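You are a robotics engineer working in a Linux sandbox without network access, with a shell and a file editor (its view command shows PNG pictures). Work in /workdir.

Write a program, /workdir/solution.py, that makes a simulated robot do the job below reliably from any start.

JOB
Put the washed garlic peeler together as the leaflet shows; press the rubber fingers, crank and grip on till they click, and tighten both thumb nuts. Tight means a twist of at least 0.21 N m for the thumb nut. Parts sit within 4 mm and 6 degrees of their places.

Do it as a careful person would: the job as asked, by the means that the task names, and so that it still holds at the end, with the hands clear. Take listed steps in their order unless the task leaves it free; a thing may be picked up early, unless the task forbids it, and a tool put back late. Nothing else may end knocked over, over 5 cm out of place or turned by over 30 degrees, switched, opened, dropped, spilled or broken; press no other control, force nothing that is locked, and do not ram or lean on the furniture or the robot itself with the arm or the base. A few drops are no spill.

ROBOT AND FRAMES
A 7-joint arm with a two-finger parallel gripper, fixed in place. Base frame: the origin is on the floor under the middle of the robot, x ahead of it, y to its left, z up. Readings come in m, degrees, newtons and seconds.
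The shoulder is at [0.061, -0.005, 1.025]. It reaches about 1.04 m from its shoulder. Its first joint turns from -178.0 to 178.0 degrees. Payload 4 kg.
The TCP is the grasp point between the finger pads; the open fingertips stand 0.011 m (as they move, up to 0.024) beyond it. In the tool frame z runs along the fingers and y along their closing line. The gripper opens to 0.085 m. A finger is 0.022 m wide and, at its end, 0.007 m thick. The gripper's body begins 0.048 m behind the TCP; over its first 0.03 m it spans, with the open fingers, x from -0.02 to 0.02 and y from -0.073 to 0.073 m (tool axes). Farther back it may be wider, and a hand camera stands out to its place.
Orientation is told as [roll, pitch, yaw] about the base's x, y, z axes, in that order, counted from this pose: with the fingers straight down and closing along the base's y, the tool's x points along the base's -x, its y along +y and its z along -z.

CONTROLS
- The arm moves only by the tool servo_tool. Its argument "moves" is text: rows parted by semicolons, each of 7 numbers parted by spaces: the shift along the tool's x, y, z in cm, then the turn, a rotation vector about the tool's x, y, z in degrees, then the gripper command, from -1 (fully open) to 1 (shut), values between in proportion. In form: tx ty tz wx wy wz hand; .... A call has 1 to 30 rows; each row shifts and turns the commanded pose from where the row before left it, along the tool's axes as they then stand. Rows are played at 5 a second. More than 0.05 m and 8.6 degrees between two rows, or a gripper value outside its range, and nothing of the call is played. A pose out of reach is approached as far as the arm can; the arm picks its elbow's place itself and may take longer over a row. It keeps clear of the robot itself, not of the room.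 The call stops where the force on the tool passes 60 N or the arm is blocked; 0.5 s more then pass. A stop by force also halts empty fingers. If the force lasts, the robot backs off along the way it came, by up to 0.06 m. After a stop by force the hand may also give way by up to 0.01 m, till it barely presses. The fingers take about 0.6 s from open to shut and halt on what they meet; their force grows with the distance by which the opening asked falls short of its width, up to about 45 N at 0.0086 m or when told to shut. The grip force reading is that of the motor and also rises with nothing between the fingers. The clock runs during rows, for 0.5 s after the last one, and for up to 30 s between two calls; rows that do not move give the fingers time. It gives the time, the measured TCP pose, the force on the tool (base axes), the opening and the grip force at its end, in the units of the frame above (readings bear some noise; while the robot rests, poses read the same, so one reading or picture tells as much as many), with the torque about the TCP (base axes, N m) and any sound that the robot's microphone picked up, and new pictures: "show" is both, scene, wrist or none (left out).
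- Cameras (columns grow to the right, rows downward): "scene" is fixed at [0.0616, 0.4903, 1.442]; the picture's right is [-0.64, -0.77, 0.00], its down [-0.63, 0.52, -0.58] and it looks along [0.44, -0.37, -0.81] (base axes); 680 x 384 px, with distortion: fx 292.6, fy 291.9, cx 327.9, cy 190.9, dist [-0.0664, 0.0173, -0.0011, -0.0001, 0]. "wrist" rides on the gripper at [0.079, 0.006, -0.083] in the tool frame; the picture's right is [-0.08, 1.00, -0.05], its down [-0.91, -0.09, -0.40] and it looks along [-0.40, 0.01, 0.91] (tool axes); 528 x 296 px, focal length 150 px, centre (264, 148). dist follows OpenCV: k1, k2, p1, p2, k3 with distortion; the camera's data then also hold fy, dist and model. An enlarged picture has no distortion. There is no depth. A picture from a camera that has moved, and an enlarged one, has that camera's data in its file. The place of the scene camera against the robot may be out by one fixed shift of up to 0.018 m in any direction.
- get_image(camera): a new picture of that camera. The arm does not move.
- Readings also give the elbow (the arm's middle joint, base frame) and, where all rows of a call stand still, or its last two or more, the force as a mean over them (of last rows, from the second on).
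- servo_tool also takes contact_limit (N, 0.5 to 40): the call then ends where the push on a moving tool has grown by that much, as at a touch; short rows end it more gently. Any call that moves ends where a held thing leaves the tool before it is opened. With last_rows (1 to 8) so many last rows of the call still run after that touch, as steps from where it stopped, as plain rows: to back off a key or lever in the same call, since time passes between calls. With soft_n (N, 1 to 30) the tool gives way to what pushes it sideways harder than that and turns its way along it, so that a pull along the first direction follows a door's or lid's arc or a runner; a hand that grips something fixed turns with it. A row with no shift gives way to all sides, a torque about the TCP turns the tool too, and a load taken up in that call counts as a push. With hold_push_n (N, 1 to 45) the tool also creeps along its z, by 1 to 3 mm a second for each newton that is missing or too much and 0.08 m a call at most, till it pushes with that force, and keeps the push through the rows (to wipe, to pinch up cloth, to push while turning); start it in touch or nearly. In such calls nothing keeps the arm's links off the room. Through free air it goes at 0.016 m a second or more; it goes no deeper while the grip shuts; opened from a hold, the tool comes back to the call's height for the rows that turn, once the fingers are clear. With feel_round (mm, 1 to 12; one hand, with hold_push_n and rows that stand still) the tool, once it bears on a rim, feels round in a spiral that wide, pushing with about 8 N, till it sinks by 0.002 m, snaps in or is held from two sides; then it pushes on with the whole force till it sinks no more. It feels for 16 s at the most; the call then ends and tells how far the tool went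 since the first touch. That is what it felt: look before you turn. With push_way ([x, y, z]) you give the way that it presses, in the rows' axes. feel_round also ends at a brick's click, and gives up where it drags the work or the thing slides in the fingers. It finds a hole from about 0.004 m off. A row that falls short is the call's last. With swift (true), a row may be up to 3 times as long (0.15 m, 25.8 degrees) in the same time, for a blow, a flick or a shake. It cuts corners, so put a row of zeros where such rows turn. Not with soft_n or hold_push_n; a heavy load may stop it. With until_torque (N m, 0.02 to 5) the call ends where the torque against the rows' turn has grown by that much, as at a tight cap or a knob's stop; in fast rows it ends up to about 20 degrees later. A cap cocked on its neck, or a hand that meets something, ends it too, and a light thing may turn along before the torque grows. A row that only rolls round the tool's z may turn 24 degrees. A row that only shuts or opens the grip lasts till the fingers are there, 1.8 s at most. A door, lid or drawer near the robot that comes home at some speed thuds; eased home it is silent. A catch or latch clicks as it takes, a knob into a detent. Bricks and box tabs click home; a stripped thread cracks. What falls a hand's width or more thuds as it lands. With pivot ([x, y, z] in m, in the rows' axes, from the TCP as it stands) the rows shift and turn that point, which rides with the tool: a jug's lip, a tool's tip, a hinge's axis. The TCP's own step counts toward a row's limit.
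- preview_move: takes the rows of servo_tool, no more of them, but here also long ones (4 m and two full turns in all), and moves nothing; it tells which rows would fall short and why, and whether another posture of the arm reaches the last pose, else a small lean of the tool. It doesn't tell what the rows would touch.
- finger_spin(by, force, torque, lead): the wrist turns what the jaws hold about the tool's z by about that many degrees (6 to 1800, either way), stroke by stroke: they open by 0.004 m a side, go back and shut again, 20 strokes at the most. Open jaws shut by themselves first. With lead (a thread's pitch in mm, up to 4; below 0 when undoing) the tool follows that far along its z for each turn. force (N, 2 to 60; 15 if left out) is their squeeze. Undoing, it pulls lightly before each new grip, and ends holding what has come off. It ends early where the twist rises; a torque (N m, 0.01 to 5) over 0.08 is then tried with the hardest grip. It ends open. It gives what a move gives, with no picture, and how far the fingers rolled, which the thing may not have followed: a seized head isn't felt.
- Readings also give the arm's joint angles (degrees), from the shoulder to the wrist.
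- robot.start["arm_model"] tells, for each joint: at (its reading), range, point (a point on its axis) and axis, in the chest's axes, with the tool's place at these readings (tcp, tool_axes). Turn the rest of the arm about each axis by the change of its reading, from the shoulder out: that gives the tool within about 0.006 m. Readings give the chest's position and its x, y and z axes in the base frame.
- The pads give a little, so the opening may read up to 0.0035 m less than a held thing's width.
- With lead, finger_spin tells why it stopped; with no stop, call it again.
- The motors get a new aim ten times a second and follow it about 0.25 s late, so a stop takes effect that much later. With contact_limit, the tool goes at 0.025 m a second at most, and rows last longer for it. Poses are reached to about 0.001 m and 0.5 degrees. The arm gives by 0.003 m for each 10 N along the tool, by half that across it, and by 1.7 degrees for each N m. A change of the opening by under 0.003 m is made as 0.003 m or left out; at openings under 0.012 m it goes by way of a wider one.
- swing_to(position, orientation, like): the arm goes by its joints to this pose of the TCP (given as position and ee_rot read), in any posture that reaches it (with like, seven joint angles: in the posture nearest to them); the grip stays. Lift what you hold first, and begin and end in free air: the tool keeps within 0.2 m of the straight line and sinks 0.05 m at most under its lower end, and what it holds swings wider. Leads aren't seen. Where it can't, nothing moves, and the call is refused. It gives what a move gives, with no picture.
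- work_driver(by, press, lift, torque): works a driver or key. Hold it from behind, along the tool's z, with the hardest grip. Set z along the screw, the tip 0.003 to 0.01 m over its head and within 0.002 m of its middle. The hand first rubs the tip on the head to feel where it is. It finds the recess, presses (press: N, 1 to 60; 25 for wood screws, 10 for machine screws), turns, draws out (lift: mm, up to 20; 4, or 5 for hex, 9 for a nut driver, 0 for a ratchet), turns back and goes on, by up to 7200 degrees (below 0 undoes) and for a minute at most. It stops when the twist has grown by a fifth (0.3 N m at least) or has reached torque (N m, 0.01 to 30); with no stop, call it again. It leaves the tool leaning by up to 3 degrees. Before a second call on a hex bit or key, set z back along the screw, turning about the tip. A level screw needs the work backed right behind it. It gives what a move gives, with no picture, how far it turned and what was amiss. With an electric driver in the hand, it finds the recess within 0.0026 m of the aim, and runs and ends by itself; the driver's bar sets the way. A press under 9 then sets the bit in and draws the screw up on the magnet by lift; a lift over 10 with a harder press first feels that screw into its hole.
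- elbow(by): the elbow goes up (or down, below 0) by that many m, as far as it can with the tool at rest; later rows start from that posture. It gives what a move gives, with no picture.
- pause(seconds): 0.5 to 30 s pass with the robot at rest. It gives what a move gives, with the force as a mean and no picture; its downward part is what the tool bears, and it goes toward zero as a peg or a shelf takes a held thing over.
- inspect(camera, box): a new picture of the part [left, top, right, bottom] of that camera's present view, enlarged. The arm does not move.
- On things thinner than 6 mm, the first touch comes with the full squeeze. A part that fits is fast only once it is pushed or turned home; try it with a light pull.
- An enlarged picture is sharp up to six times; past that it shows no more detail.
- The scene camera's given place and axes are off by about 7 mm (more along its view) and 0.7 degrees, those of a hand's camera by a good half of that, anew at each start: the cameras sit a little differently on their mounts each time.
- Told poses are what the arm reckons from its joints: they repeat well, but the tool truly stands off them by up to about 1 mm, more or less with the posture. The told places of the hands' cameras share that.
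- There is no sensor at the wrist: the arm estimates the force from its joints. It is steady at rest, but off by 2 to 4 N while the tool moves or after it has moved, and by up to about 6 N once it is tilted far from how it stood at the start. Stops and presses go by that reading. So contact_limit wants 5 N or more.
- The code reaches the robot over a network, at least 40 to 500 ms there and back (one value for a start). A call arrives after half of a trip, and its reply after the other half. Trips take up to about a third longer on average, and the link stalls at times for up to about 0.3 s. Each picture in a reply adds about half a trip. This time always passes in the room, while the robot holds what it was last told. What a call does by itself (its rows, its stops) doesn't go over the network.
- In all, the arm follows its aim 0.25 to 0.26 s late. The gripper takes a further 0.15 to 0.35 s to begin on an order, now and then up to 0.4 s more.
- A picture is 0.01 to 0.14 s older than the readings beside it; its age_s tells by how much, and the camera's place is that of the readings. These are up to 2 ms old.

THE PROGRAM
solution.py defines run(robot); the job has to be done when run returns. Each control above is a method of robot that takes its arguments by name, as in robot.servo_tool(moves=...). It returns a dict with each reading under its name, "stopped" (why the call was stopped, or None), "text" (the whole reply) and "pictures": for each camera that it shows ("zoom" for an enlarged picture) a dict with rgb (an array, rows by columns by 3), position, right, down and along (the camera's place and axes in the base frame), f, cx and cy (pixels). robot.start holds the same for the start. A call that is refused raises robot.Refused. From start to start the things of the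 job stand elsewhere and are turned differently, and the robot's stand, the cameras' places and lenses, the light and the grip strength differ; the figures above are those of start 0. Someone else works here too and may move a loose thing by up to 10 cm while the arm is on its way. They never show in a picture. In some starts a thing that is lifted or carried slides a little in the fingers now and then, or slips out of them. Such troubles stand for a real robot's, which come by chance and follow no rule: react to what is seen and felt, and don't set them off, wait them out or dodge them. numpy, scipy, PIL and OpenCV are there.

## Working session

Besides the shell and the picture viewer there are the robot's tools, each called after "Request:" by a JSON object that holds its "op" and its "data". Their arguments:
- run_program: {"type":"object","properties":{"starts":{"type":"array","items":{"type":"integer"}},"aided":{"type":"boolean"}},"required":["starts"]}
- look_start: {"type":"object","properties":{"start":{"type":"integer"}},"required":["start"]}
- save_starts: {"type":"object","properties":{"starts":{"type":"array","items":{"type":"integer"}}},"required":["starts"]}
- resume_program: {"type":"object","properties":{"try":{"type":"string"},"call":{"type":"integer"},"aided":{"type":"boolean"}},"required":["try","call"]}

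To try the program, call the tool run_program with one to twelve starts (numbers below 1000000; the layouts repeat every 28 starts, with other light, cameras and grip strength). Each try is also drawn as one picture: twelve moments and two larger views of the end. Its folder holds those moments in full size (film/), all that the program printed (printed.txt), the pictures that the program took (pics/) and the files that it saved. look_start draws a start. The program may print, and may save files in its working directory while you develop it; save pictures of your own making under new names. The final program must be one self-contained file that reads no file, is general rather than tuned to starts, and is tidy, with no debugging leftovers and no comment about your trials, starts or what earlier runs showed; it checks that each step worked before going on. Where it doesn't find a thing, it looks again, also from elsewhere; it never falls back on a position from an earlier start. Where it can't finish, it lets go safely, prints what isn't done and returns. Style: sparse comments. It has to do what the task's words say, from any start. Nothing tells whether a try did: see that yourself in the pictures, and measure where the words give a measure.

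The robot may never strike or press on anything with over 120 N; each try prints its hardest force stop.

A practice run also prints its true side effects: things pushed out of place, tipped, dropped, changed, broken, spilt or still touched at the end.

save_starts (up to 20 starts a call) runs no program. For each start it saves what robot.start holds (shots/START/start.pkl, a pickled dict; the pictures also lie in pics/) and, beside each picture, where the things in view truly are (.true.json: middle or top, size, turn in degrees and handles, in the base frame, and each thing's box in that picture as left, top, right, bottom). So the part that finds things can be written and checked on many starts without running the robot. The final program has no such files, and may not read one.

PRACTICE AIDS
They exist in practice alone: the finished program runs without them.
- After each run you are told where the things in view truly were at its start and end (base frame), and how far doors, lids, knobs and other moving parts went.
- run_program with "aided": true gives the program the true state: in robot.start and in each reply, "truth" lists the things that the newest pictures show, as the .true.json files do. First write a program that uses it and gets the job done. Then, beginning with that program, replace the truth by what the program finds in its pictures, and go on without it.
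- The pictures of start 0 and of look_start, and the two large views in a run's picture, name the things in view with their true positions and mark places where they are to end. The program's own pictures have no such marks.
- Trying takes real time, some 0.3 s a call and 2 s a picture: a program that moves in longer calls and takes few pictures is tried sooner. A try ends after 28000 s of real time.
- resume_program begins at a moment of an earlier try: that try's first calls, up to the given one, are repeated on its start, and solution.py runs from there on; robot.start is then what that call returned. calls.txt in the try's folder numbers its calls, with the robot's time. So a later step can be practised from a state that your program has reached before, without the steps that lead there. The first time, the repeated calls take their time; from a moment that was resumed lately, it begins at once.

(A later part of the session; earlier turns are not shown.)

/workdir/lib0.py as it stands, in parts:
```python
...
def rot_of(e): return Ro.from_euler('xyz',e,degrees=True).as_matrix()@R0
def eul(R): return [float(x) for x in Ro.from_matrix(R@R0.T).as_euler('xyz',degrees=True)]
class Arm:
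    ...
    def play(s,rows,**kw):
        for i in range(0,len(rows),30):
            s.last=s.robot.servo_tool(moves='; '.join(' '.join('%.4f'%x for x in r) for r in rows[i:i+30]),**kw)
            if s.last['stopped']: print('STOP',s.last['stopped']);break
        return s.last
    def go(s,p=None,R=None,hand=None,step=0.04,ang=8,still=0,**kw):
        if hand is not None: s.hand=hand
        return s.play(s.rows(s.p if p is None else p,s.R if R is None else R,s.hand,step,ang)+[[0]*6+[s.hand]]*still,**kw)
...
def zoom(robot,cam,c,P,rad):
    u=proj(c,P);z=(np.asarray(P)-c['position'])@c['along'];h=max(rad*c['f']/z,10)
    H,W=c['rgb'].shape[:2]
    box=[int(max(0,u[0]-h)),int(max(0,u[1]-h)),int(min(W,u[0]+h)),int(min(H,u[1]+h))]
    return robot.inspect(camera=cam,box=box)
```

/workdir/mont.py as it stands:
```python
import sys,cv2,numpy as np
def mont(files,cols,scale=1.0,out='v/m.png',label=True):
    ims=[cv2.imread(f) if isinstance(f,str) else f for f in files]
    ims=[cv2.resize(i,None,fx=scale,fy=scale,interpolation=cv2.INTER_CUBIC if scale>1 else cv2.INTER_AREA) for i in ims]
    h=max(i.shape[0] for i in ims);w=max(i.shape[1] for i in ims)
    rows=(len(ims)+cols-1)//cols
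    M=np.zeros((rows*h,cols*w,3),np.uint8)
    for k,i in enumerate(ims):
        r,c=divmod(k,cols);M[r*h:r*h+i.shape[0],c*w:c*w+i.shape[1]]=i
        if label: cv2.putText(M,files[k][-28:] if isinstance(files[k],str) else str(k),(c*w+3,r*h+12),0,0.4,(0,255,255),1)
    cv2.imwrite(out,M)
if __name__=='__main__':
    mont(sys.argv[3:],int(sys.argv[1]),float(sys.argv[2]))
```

View /workdir/v/m.png

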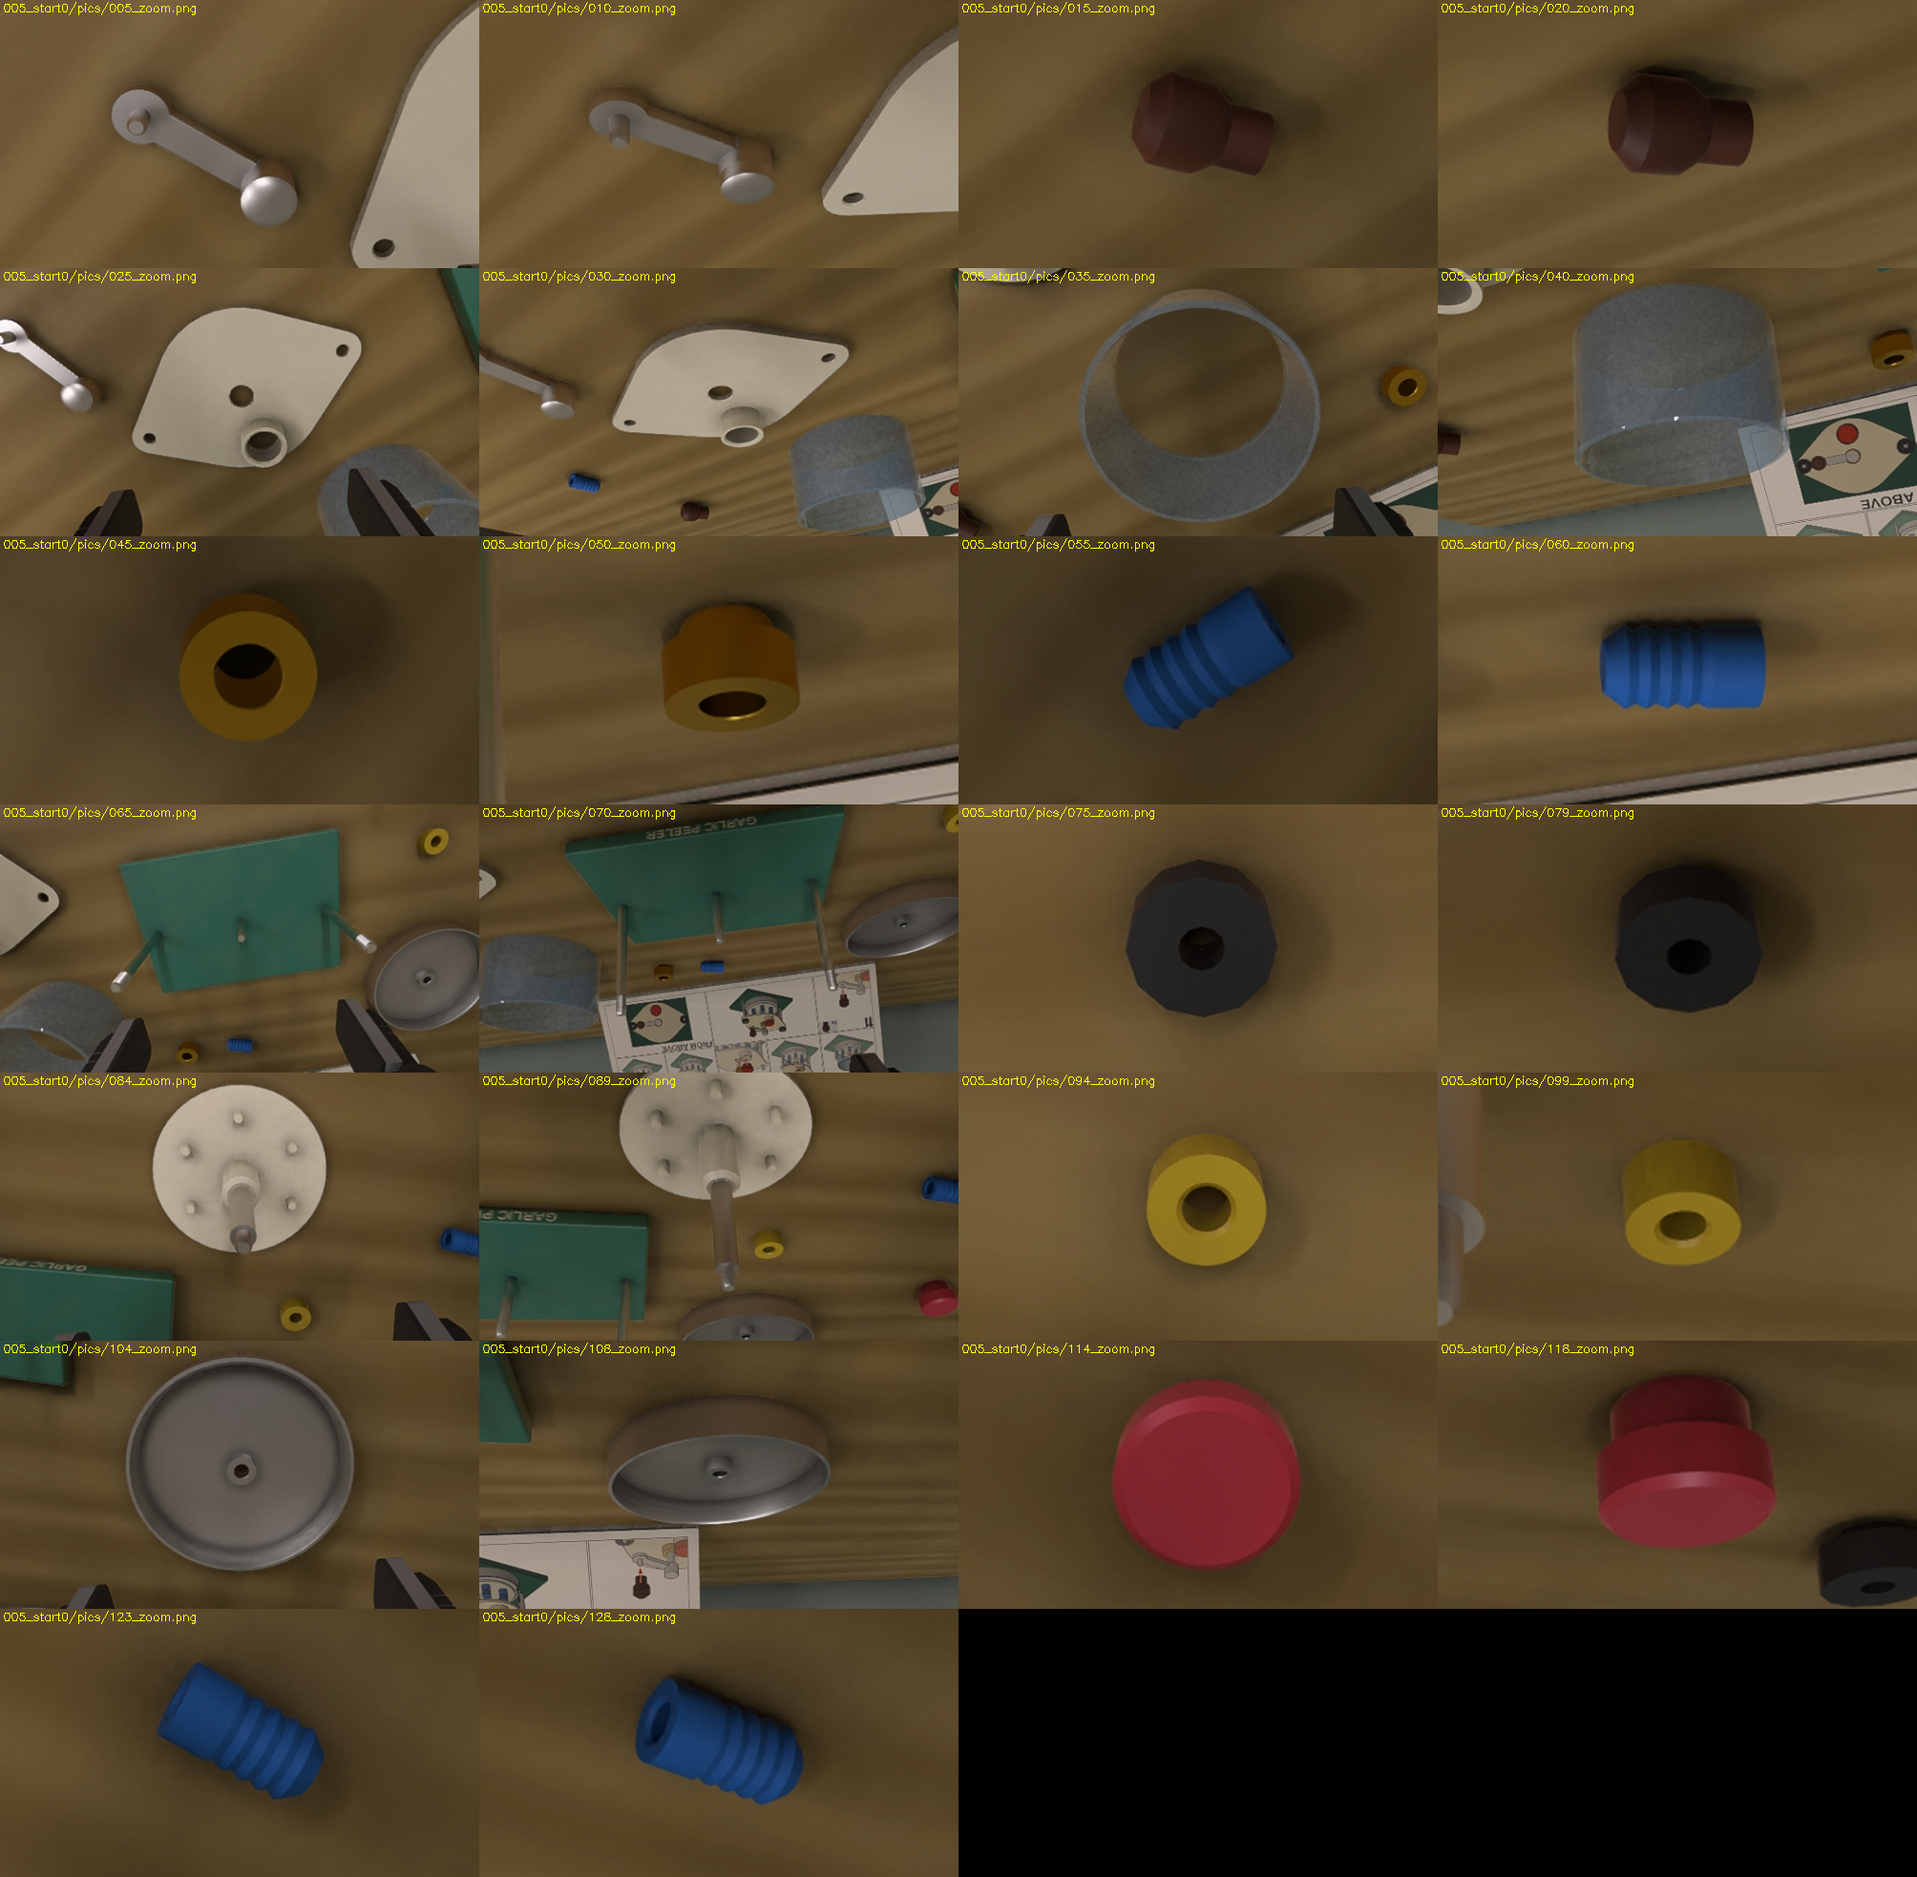

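```bash
cd /workdir; cat lib0.py - > solution.py <<'E'
def run(robot):
    import os,time
    print(os.getcwd(),os.cpu_count())
    a=Arm(robot);sc=robot.start['pictures']['scene']
    P=sc['position']+sc['along']*0.0+np.array([0.42,-0.35,-0.33])
    v=P-sc['position'];v/=np.linalg.norm(v)
    z=np.array([0,0,-1.]);z-=v*(z@v);z/=np.linalg.norm(z);h=np.cross(v,z)
    out=[]
    for name,R in [('side',np.c_[np.cross(v,z),v,z]),('front',np.c_[-v,np.cross(z,-v),z])]:
        p=P+z*0.1
        a.last=robot.swing_to(position=p.tolist(),orientation=eul(R))
        for hand in [-1,0.3,1]:
            r=a.go(p=p,R=R,hand=hand,still=4)
            print(name,hand,r['grip_width'],r['grasp_force'],r['time'])
            q=zoom(robot,'scene',sc,p-z*0.08,0.12)
            out.append((r['position'],r['ee_rot'],r['grip_width'],q['pictures']['zoom']))
        q=zoom(robot,'scene',sc,p-z*0.16,0.22);out.append((r['position'],r['ee_rot'],r['grip_width'],q['pictures']['zoom']))
    pickle.dump(out,open('grip.pkl','wb'))
    a.last=robot.swing_to(position=[0.45,0.15,0.9],orientation=[0,0,0],like=[20,40,0,90,0,50,-160]);print(a.last['text'])
    for hand in [-1,0.3,1]:
        r=a.go(hand=hand,still=4)
        robot.inspect(camera='wrist',box=[164,160,364,260])
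    for i in range(4):
        r=a.play([[0,0,0,0,0,0,1]]);print(r['time'],r['position'],r['ee_rot'],r['joint angles'],r['force'])
    for i in range(5):
        r=a.play([[0.02,0,0,0,0,0,1]]);print(r['time'],r['position'],r['ee_rot'],r['joint angles'],r['force'])
    for i in range(3):
        r=a.play([[-3,0,0,0,0,0,1]]);print(r['time'],r['position'],r['ee_rot'],r['joint angles'],r['force'])
        r=a.play([[3,0,0,0,0,0,1]]);print(r['time'],r['position'],r['ee_rot'],r['joint angles'],r['force'])
    for i in range(4):
        r=a.play([[0,0,0,0,0,-22.5,1]]*4);print(r['time'],r['position'],r['ee_rot'],r['joint angles'],r['force'])
    for i in range(6):
        r=a.play([[0,0,0,0,0,22.5,1]]*4);print(r['time'],r['position'],r['ee_rot'],r['joint angles'],r['force'])
    print(r['text'],list(r))
    print(robot.preview_move(moves='50 0 0 0 0 0 1'))
    print(robot.preview_move(moves='0 0 0 0 0 200 1'))
    print(robot.preview_move(moves='0 0 0 0 0 -200 1'))
    t=time.time();A=np.random.rand(1000,1000);A@A;print(time.time()-t)
E
```

```text
(no output)
```

Request:
{"op": "run_program", "data": {"starts": [0]}}

```text
start 0: the program ran to its end; ended at 85 s after 51 calls; force stops 0; side effects: none; picture: runs/006_start0/film.png
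truly, at the start (base frame, m): peeler base middle [0.507, 0.339, 0.793], turned -48.0 degrees; skin pan middle [0.455, 0.555, 0.748], turned -112.0 degrees; thrust collar middle [0.351, 0.449, 0.743], turned 113.0 degrees; rotor middle [0.311, 0.344, 0.789], turned -70.0 degrees; peeler drum middle [0.724, 0.243, 0.773], turned 131.0 degrees; peeler lid middle [0.63, 0.102, 0.749], turned 121.0 degrees; brass bush middle [0.686, 0.375, 0.745], turned -141.0 degrees; feed stopper middle [0.287, 0.621, 0.749], turned -111.0 degrees; rubber finger middle [0.787, -0.025, 0.744], turned 142.0 degrees; rubber finger middle [0.172, 0.44, 0.744], turned 137.0 degrees; rubber finger middle [0.175, 0.562, 0.744], turned -106.0 degrees; rubber finger middle [0.226, 0.483, 0.744], turned -146.0 degrees; rubber finger middle [0.312, 0.771, 0.744], turned 57.0 degrees; rubber finger middle [0.646, 0.425, 0.744], turned 24.0 degrees; thumb nut middle [0.339, 0.211, 0.744], turned -86.0 degrees; thumb nut middle [0.274, 0.706, 0.744], turned 137.0 degrees
truly, at the end (base frame, m): peeler base middle [0.507, 0.339, 0.793], turned -48.0 degrees; skin pan middle [0.455, 0.555, 0.748], turned -112.0 degrees; thrust collar middle [0.351, 0.449, 0.743], turned 113.0 degrees; rotor middle [0.311, 0.344, 0.789], turned -70.0 degrees; peeler drum middle [0.724, 0.243, 0.773], turned 131.0 degrees; peeler lid middle [0.63, 0.102, 0.749], turned 121.0 degrees; brass bush middle [0.686, 0.375, 0.745], turned -141.0 degrees; feed stopper middle [0.287, 0.621, 0.749], turned -111.0 degrees; rubber finger middle [0.172, 0.44, 0.744], turned 137.0 degrees; rubber finger middle [0.175, 0.562, 0.744], turned -106.0 degrees; rubber finger middle [0.226, 0.483, 0.744], turned -146.0 degrees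; rubber finger middle [0.312, 0.771, 0.744], turned 57.0 degrees; rubber finger middle [0.646, 0.425, 0.744], turned 24.0 degrees; thumb nut middle [0.339, 0.211, 0.744], turned -86.0 degrees; thumb nut middle [0.274, 0.706, 0.744], turned 137.0 degrees; crank middle [0.618, -0.035, 0.747], turned -130.0 degrees
.3, 88.6, 9.4] [-0.3, -1.3, 0.1]
73.2 [0.449, 0.1497, 0.9] [0.2, -0.1, 0.3] [-20.4, 76.6, -108.1, 103.6, 72.3, 103.6, 92.8] [0.3, -2.3, 0.3]
75.1 [0.4491, 0.1497, 0.9006] [0.1, 0.1, -90.1] [-14.6, 35.2, -53.8, 103.7, 33.1, 58.3, 37.5] [-0.7, -0.7, 0.4]
77.1 [0.448, 0.1504, 0.9002] [-0.4, 0.0, 179.6] [32.3, 24.4, 15.9, 105.5, -8.9, 51.1, -12.5] [-0.5, -0.7, -0.3]
79.1 [0.4489, 0.15, 0.8999] [-0.2, 0.0, 90.0] [69.1, 47.8, 82.9, 106.7, -50.1, 73.6, -61.0] [0.2, -1.0, -0.2]
81.3 [0.4491, 0.15, 0.8994] [-0.2, 0.0, 0.0] [69.4, 63.2, 99.8, 106.5, -61.4, 90.9, -140.3] [-0.9, -1.7, 0.1]
83.2 [0.4479, 0.1487, 0.8999] [0.0, 0.1, -46.0] [62.4, 83.2, 121.4, 106.7, -72.8, 117.6, -175.5] [-0.1, -0.2, 0.6]
84.1 [0.448, 0.1473, 0.9] [0.1, 0.1, -45.9] [62.3, 83.0, 121.3, 106.8, -72.7, 117.5, -175.2] [-0.7, 0.1, 0.1]
time: 84.1
position: [0.448, 0.1473, 0.9]
ee_rot: [0.1, 0.1, -45.9]
force: [-0.7, 0.1, 0.1]
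wrist_torque: [0.01, -0.12, 0.0]
grip_width: 0.0
grasp_force: 36.2
joint angles: [62.3, 83.0, 121.3, 106.8, -72.7, 117.5, -175.2]
elbow: [0.2681, 0.3629, 1.0711]
out of reach, approached as far as the arm can: row 1 (row 1: joint 6, 7 at its end (1 is at the shoulder); short by 0.001 m and 22.0 degrees)
joints allow a turn about the tool's z of: [0.0, -360.0]
chest position: [0.0001, 0.0, 1.0248]
chest axes: [[1.0, 0.0, 0.0], [0.0, 1.0, 0.0], [0.0, 0.0, 1.0]] ['stopped', 'text', 'time', 'position', 'ee_rot', 'force', 'wrist_torque', 'grip_width', 'grasp_force', 'joint angles', 'elbow', 'out of reach, approached as far as the arm can', "joints allow a turn about the tool's z of", 'chest position', 'chest axes', 'pictures']
{'stopped': None, 'text': 'would fall short: row 1 (row 1: joint 6, 7 at its end (1 is at the shoulder); short by 0.49 m and 0.0 degrees; another posture of the arm reaches the last pose)', 'would fall short': 'row 1 (row 1: joint 6, 7 at its end (1 is at the shoulder); short by 0.49 m and 0.0 degrees; another posture of the arm reaches the last pose)', 'pictures': {}}
{'stopped': None, 'text': 'would fall short: row 1 (row 1: joint 6, 7 at its end (1 is at the shoulder); short by 0.001 m and 200.0 degrees; another posture of the arm reaches the last pose)', 'would fall short': 'row 1 (row 1: joint 6, 7 at its end (1 is at the shoulder); short by 0.001 m and 200.0 degrees; another posture of the arm reaches the last pose)', 'pictures': {}}
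{'stopped': None, 'text': 'every row is in reach', 'every row is in reach': '', 'pictures': {}}
0.06072854995727539
```

```bash
cd /workdir; d=$(ls -d runs/* | tail -1); ls $d; cat $d/printed.txt; python3 mont.py 3 1 $d/pics/*zoom.png
```

```text
calls.txt
film
film.png
grip.pkl
pics
printed.txt
solution.py
/workdir/runs/006_start0 2
side -1 0.0851 0.0 11.1
side 0.3 0.0304 0.1 13.2
side 1 0.0 32.4 15.3
front -1 0.0847 0.0 22.4
front 0.3 0.0304 0.0 24.6
front 1 0.0 33.6 26.6
time: 42.2
position: [0.4504, 0.1502, 0.8994]
ee_rot: [-0.2, 0.0, 0.1]
force: [-2.7, -0.7, 0.2]
wrist_torque: [0.27, -0.39, 0.05]
grip_width: 0.0
grasp_force: 33.6
joint angles: [53.2, 29.6, 46.4, 105.8, -25.4, 55.7, -175.6]
elbow: [0.1932, 0.1648, 1.3892]
chest position: [0.0001, 0.0, 1.0248]
chest axes: [[1.0, 0.0, 0.0], [0.0, 1.0, 0.0], [0.0, 0.0, 1.0]]
51.7 [0.4504, 0.1503, 0.9003] [-0.2, 0.0, 0.1] [53.2, 29.5, 46.5, 105.7, -25.3, 55.8, -175.7] [-1.5, -1.1, -0.3]
52.6 [0.4504, 0.1503, 0.9003] [-0.2, 0.0, 0.1] [53.2, 29.5, 46.5, 105.7, -25.3, 55.8, -175.7] [-1.5, -1.2, -0.5]
53.6 [0.4504, 0.1503, 0.9003] [-0.2, 0.0, 0.1] [53.2, 29.5, 46.5, 105.7, -25.3, 55.8, -175.7] [-1.3, -1.0, -0.5]
54.5 [0.4504, 0.1503, 0.9003] [-0.2, 0.0, 0.1] [53.2, 29.5, 46.5, 105.7, -25.3, 55.8, -175.7] [-1.4, -1.0, -0.5]
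55.5 [0.4503, 0.1504, 0.9003] [-0.2, 0.0, 0.2] [54.0, 29.8, 47.7, 105.8, -26.1, 56.1, -174.9] [-1.6, -1.0, 0.7]
56.5 [0.4493, 0.1498, 0.8998] [-0.2, 0.0, 0.1] [55.7, 30.6, 50.5, 106.0, -27.8, 56.7, -173.2] [-0.3, -0.7, -0.1]
57.4 [0.4495, 0.15, 0.9003] [-0.2, 0.0, 0.1] [56.4, 31.0, 51.8, 106.0, -28.6, 57.1, -172.3] [0.7, -1.8, 1.0]
58.4 [0.4492, 0.1499, 0.9001] [-0.2, 0.0, 0.2] [57.7, 31.8, 54.1, 106.1, -30.1, 57.9, -170.8] [-0.5, -1.0, 0.2]
59.3 [0.4491, 0.1501, 0.9001] [-0.2, 0.0, 0.1] [58.8, 32.5, 56.0, 106.1, -31.3, 58.5, -169.7] [0.1, -1.7, 0.5]
60.2 [0.4796, 0.1504, 0.8992] [-0.2, 0.1, 0.2] [56.5, 37.1, 58.0, 100.7, -35.0, 62.6, -166.5] [-0.3, -1.1, 0.7]
61.2 [0.4487, 0.1499, 0.9007] [-0.1, -0.1, 0.2] [61.9, 34.8, 61.9, 106.4, -35.2, 60.6, -165.7] [-0.3, -1.3, 2.1]
62.2 [0.4787, 0.1503, 0.8995] [-0.3, 0.2, 0.2] [57.6, 37.9, 60.1, 100.8, -36.3, 63.5, -165.3] [-1.9, -1.4, -0.1]
63.1 [0.4486, 0.1498, 0.8999] [-0.1, -0.1, 0.1] [61.9, 34.8, 61.8, 106.5, -35.1, 60.4, -165.8] [0.1, -0.9, -0.3]
64.0 [0.4789, 0.1502, 0.8996] [-0.3, 0.2, 0.2] [57.6, 37.9, 60.0, 100.7, -36.2, 63.5, -165.3] [-1.0, -0.2, -0.5]
65.0 [0.4487, 0.1497, 0.8999] [-0.1, -0.1, 0.1] [61.8, 34.7, 61.7, 106.5, -35.1, 60.4, -165.8] [-1.9, -1.3, -0.9]
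66.9 [0.4494, 0.1491, 0.9006] [0.2, 0.1, 90.5] [18.7, 24.5, -2.9, 104.5, 1.5, 51.2, -111.9] [-1.1, 0.4, 2.1]
68.8 [0.4492, 0.1492, 0.9004] [0.3, 0.1, 179.9] [-21.0, 44.3, -70.2, 103.3, 45.9, 66.9, -64.4] [-0.2, -1.7, 0.9]
71.0 [0.4484, 0.1503, 0.8995] [-0.1, 0.3, -89.8] [-23.5, 64.8, -95.1, 103.4, 64.3, 88.6, 9.4] [-0.3, -1.3, 0.1]
73.2 [0.449, 0.1497, 0.9] [0.2, -0.1, 0.3] [-20.4, 76.6, -108.1, 103.6, 72.3, 103.6, 92.8] [0.3, -2.3, 0.3]
75.1 [0.4491, 0.1497, 0.9006] [0.1, 0.1, -90.1] [-14.6, 35.2, -53.8, 103.7, 33.1, 58.3, 37.5] [-0.7, -0.7, 0.4]
77.1 [0.448, 0.1504, 0.9002] [-0.4, 0.0, 179.6] [32.3, 24.4, 15.9, 105.5, -8.9, 51.1, -12.5] [-0.5, -0.7, -0.3]
79.1 [0.4489, 0.15, 0.8999] [-0.2, 0.0, 90.0] [69.1, 47.8, 82.9, 106.7, -50.1, 73.6, -61.0] [0.2, -1.0, -0.2]
81.3 [0.4491, 0.15, 0.8994] [-0.2, 0.0, 0.0] [69.4, 63.2, 99.8, 106.5, -61.4, 90.9, -140.3] [-0.9, -1.7, 0.1]
83.2 [0.4479, 0.1487, 0.8999] [0.0, 0.1, -46.0] [62.4, 83.2, 121.4, 106.7, -72.8, 117.6, -175.5] [-0.1, -0.2, 0.6]
84.1 [0.448, 0.1473, 0.9] [0.1, 0.1, -45.9] [62.3, 83.0, 121.3, 106.8, -72.7, 117.5, -175.2] [-0.7, 0.1, 0.1]
time: 84.1
position: [0.448, 0.1473, 0.9]
ee_rot: [0.1, 0.1, -45.9]
force: [-0.7, 0.1, 0.1]
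wrist_torque: [0.01, -0.12, 0.0]
grip_width: 0.0
grasp_force: 36.2
joint angles: [62.3, 83.0, 121.3, 106.8, -72.7, 117.5, -175.2]
elbow: [0.2681, 0.3629, 1.0711]
out of reach, approached as far as the arm can: row 1 (row 1: joint 6, 7 at its end (1 is at the shoulder); short by 0.001 m and 22.0 degrees)
joints allow a turn about the tool's z of: [0.0, -360.0]
chest position: [0.0001, 0.0, 1.0248]
chest axes: [[1.0, 0.0, 0.0], [0.0, 1.0, 0.0], [0.0, 0.0, 1.0]] ['stopped', 'text', 'time', 'position', 'ee_rot', 'force', 'wrist_torque', 'grip_width', 'grasp_force', 'joint angles', 'elbow', 'out of reach, approached as far as the arm can', "joints allow a turn about the tool's z of", 'chest position', 'chest axes', 'pictures']
{'stopped': None, 'text': 'would fall short: row 1 (row 1: joint 6, 7 at its end (1 is at the shoulder); short by 0.49 m and 0.0 degrees; another posture of the arm reaches the last pose)', 'would fall short': 'row 1 (row 1: joint 6, 7 at its end (1 is at the shoulder); short by 0.49 m and 0.0 degrees; another posture of the arm reaches the last pose)', 'pictures': {}}
{'stopped': None, 'text': 'would fall short: row 1 (row 1: joint 6, 7 at its end (1 is at the shoulder); short by 0.001 m and 200.0 degrees; another posture of the arm reaches the last pose)', 'would fall short': 'row 1 (row 1: joint 6, 7 at its end (1 is at the shoulder); short by 0.001 m and 200.0 degrees; another posture of the arm reaches the last pose)', 'pictures': {}}
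{'stopped': None, 'text': 'every row is in reach', 'every row is in reach': '', 'pictures': {}}
0.06072854995727539
```

View /workdir/v/m.png

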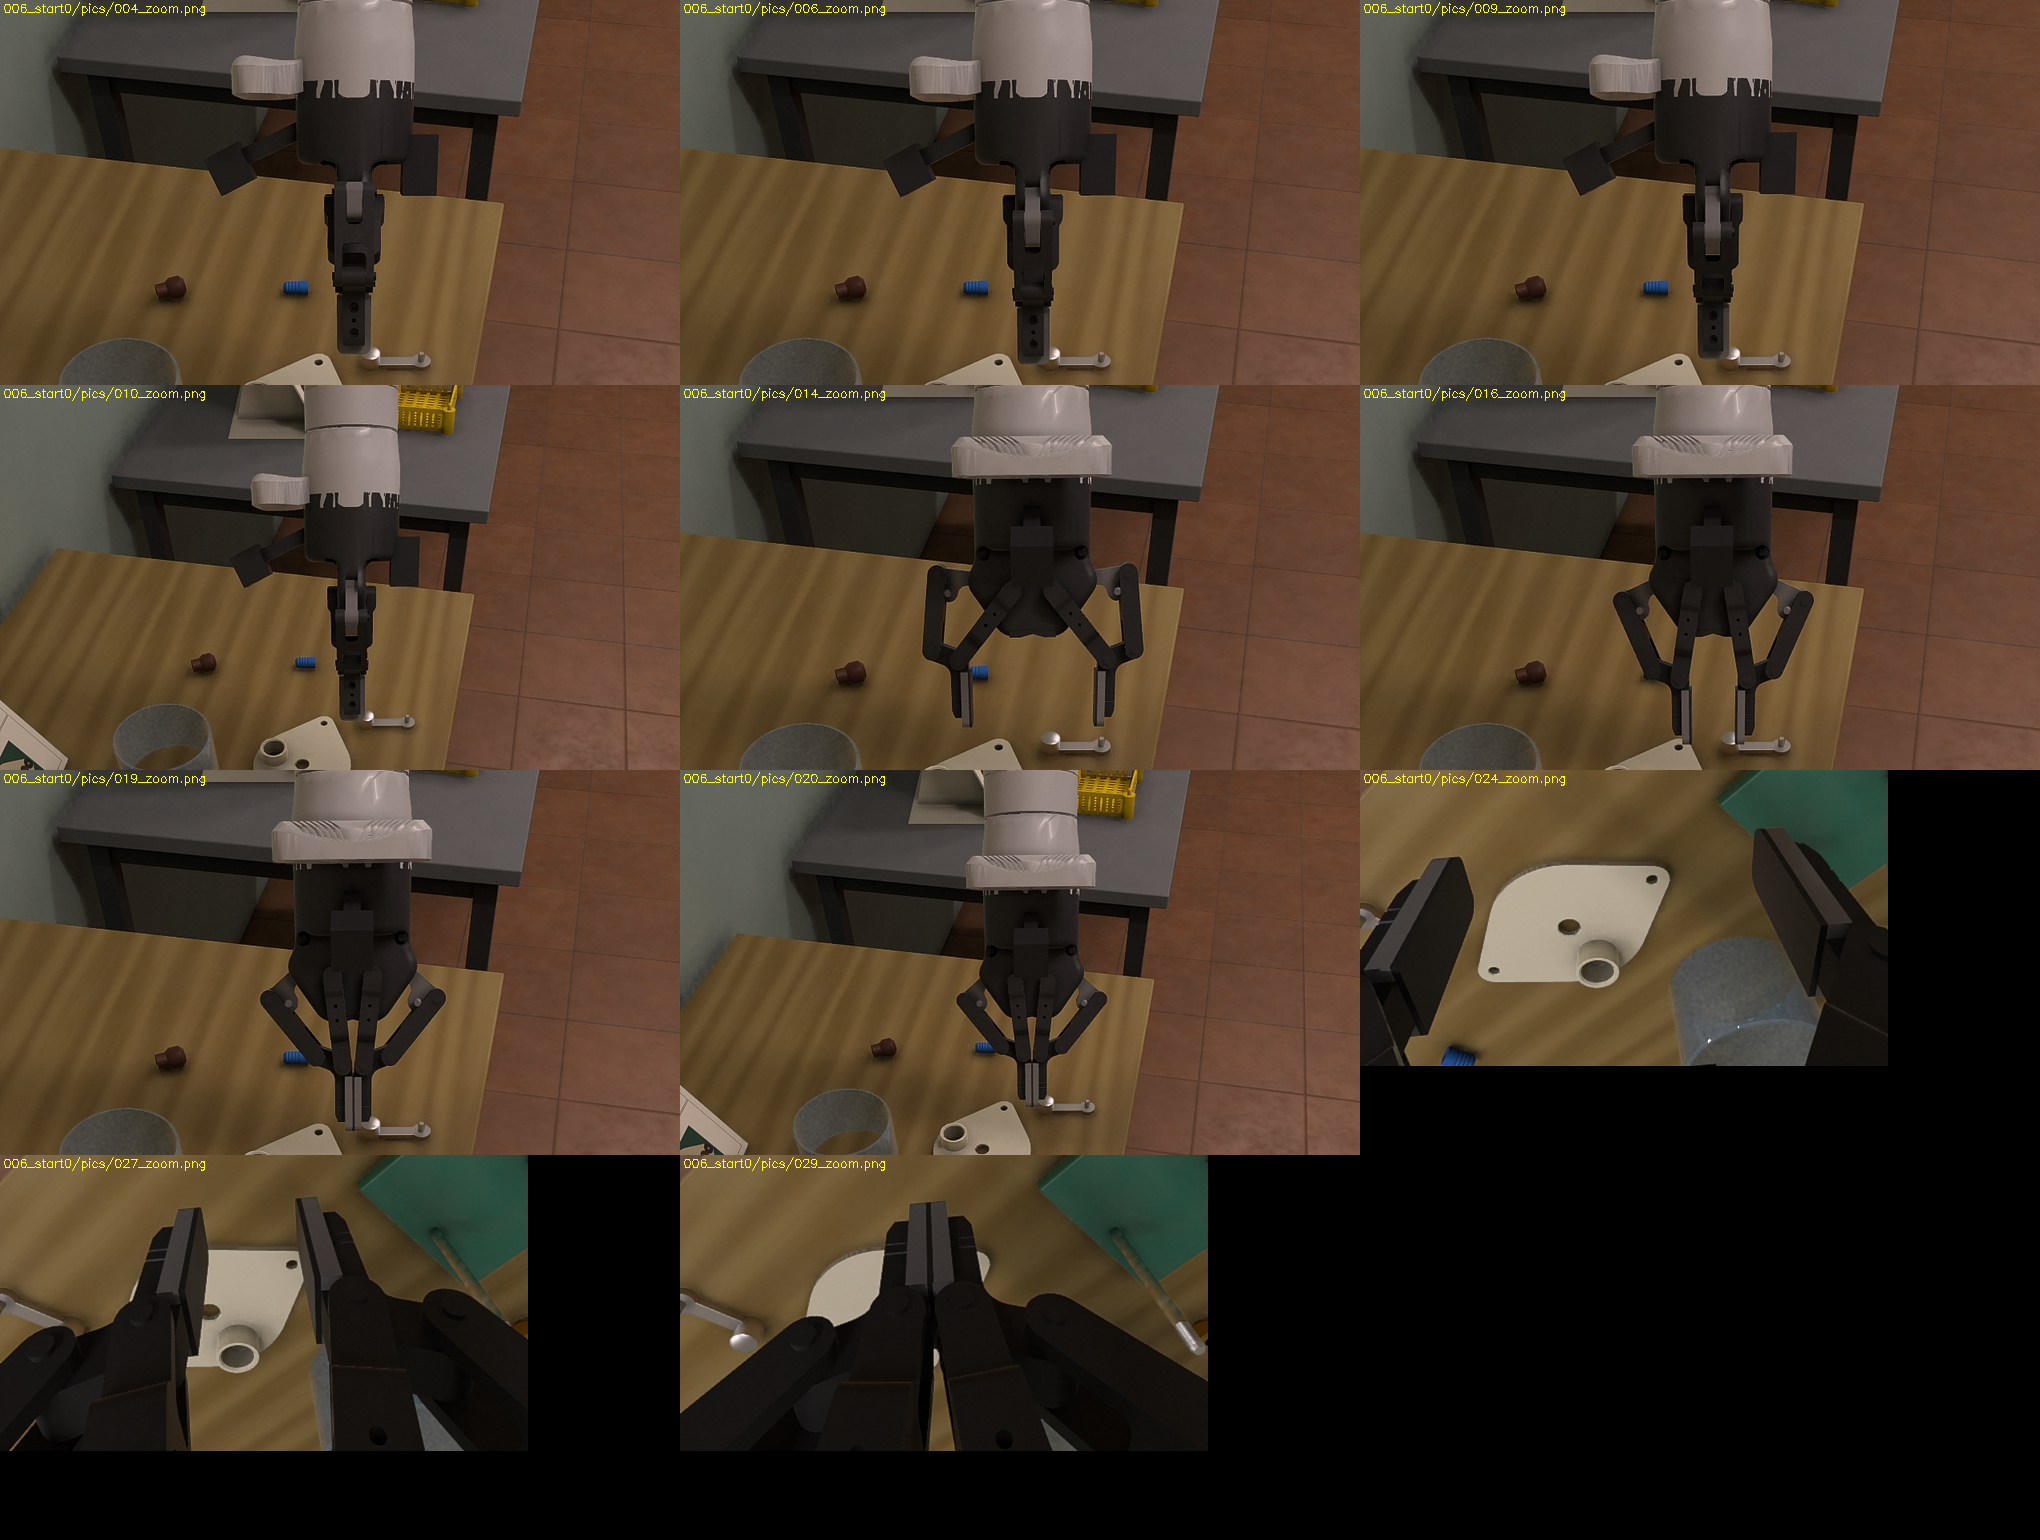

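```bash
cd /workdir; python3 -c "
import json,numpy as np
A={}
for s in range(28):
    T={}
    for c in ['scene','wrist']:
        for t in json.load(open(f'shots/{s}/pics/000_{c}.true.json'))['things']:
            T[(t['name'],tuple(t['centre']))]=t
    b=[t for t in T.values() if t['name']=='peeler base'][0]
    k=sum(b['size'])/(0.195+0.1362+0.1123)
    for t in T.values(): A.setdefault(t['name'],[]).append([*np.array(t['size'])/k*1000,np.hypot(t['centre'][0]-.06,t['centre'][1]),np.hypot(t['centre'][0]-b['centre'][0],t['centre'][1]-b['centre'][1]),t['tilt'],k])
for n,a in A.items():
    a=np.array(a);print(n,len(a),a[:,:3].mean(0).round(2),a[:,:3].std(0).round(2),'r',a[:,3].min().round(2),np.sort(a[:,3])[-4:].round(2),'d',a[:,4].min().round(2),a[:,4].max().round(2),set(a[:,5]))
print(np.array(A['peeler base'])[:,6].round(3))
"
mkdir -p src; cat > dev0.py <<'E'
S=np.array([0.06,0,1.025])
def pose(az,tilt_out,tilt_side,spin):
    Rz=Ro.from_euler('z',az,degrees=True).as_matrix()
    return Rz@Ro.from_rotvec([tilt_side,-tilt_out,0],degrees=True).as_matrix()@Ro.from_euler('z',spin,degrees=True).as_matrix()@np.diag([1.,-1,-1])
def spin_of(a):
    az=np.degrees(np.arctan2(a.p[1],a.p[0]-.06));x=a.R[:,0]
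    return az,(np.degrees(np.arctan2(x[1],x[0]))-az+180)%360-180
def unwind(a):
    j7=a.last['joint angles'][6];az,sp=spin_of(a)
    if abs(sp-j7)>180: sp-=360*np.sign(sp-j7)
    n=int(abs(sp)//20)+1
    a.play([[0,0,0,0,0,sp/n,-1]]*n)
E
cat lib0.py dev0.py - > solution.py <<'E'
def run(robot):
    a=Arm(robot);out=[]
    T={t['name']:t for t in robot.start['truth']}
    B=np.array(T['peeler base']['centre']);B[2]=T['peeler base']['foot_top_z'][0]+0.01
    az0=np.degrees(np.arctan2(B[1],B[0]-.06))
    unwind(a)
    def snap(tag,r):
        pic=list(r['pictures'].values())[0]
        out.append(dict(tag=tag,pic=pic,last={k:v for k,v in a.last.items() if k not in('pictures','truth')},truth=r.get('truth')))
    for daz,r,t in [(-38,.34,0),(0,.34,0),(38,.34,0),(30,.58,22),(0,.58,22),(-30,.58,22)]:
        az=az0+daz;p=[.06+r*np.cos(np.radians(az)),r*np.sin(np.radians(az)),1.09]
        a.go(p=p,R=pose(az,t,0,0),step=0.048,still=1)
        snap('survey',robot.inspect(camera='wrist',box=[104,0,424,180]))
    a.go(p=[.06+.55*np.cos(np.radians(az0)),.55*np.sin(np.radians(az0)),1.09],R=pose(az0,22,0,0),step=0.048)
    w=robot.start['pictures']['wrist'];Rs=rot_of(robot.start['ee_rot'])
    cm=Rs.T@(w['position']-np.array(robot.start['position']));Mm=Rs.T@np.c_[w['right'],w['down'],w['along']]
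    for to,ts,sp,d in [(0,0,-150,.27),(0,22,-90,.26),(0,-22,-45,.26),(0,0,0,.32),(0,22,45,.26),(0,-22,90,.26),(0,0,150,.27)]:
        R=pose(az0,to+5,ts,sp)
        p=B-R@(cm+d*np.array([-.15,0,.989]))
        a.go(p=p,R=R,step=0.048,still=1)
        M=a.R@Mm;c=dict(w,position=a.p+a.R@cm,right=M[:,0],down=M[:,1],along=M[:,2])
        snap('cal',zoom(robot,'wrist',c,B,0.125))
        print(np.round(a.p-p,4),a.last['joint angles'])
    a.go(hand=0.6,still=4);snap('fing',robot.inspect(camera='wrist',box=[220,160,308,240]))
    pickle.dump(dict(out=out,start=robot.start),open('data.pkl','wb'))
E
```

```text
peeler base 28 [194.81 136.33 112.36] [0.24 0.23 0.24] r 0.4 [0.57 0.58 0.62 0.63] d 0.0 0.0 {np.float64(0.0)}
skin pan 28 [129.54 129.54  21.45] [0.37 0.37 0.28] r 0.3 [0.66 0.68 0.68 0.8 ] d 0.17 0.51 {np.float64(0.0)}
thrust collar 28 [21.45 21.45 11.61] [0.28 0.28 0.3 ] r 0.29 [0.72 0.74 0.74 0.81] d 0.13 0.45 {np.float64(0.0)}
rotor 28 [109.03 107.42 103.94] [0.3  0.31 0.26] r 0.3 [0.72 0.82 0.85 0.89] d 0.19 0.46 {np.float64(0.0)}
peeler drum 28 [121.15 121.15  73.01] [0.37 0.37 0.29] r 0.32 [0.68 0.7  0.71 0.72] d 0.16 0.45 {np.float64(0.0)}
peeler lid 28 [190.89 128.6   23.41] [0.33 0.34 0.28] r 0.32 [0.65 0.68 0.7  0.73] d 0.18 0.42 {np.float64(0.0)}
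brass bush 28 [25.37 25.37 16.55] [0.27 0.27 0.23] r 0.24 [0.71 0.72 0.73 0.73] d 0.1 0.4 {np.float64(0.0)}
feed stopper 28 [33.15 33.15 23.41] [0.32 0.32 0.28] r 0.27 [0.73 0.78 0.78 0.86] d 0.15 0.46 {np.float64(0.0)}
rubber finger 167 [15.54 14.74 29.26] [0.23 0.29 0.28] r 0.22 [0.85 0.87 0.88 0.91] d 0.1 0.51 {np.float64(90.0)}
thumb nut 56 [27.34 27.34 13.54] [0.26 0.26 0.26] r 0.24 [0.78 0.79 0.79 0.82] d 0.11 0.52 {np.float64(0.0)}
crank 1 [77.79 21.22 19.19] [0. 0. 0.] r 0.51 [0.51] d 0.34 0.34 {np.float64(0.0)}
[0.999 1.012 1.021 0.961 0.988 0.954 0.976 0.961 0.97  0.949 0.954 0.99
 0.972 1.012 0.981 1.021 0.983 0.988 1.021 0.976 0.99  1.026 0.97  0.954
 0.965 0.963 1.012 0.976]
```

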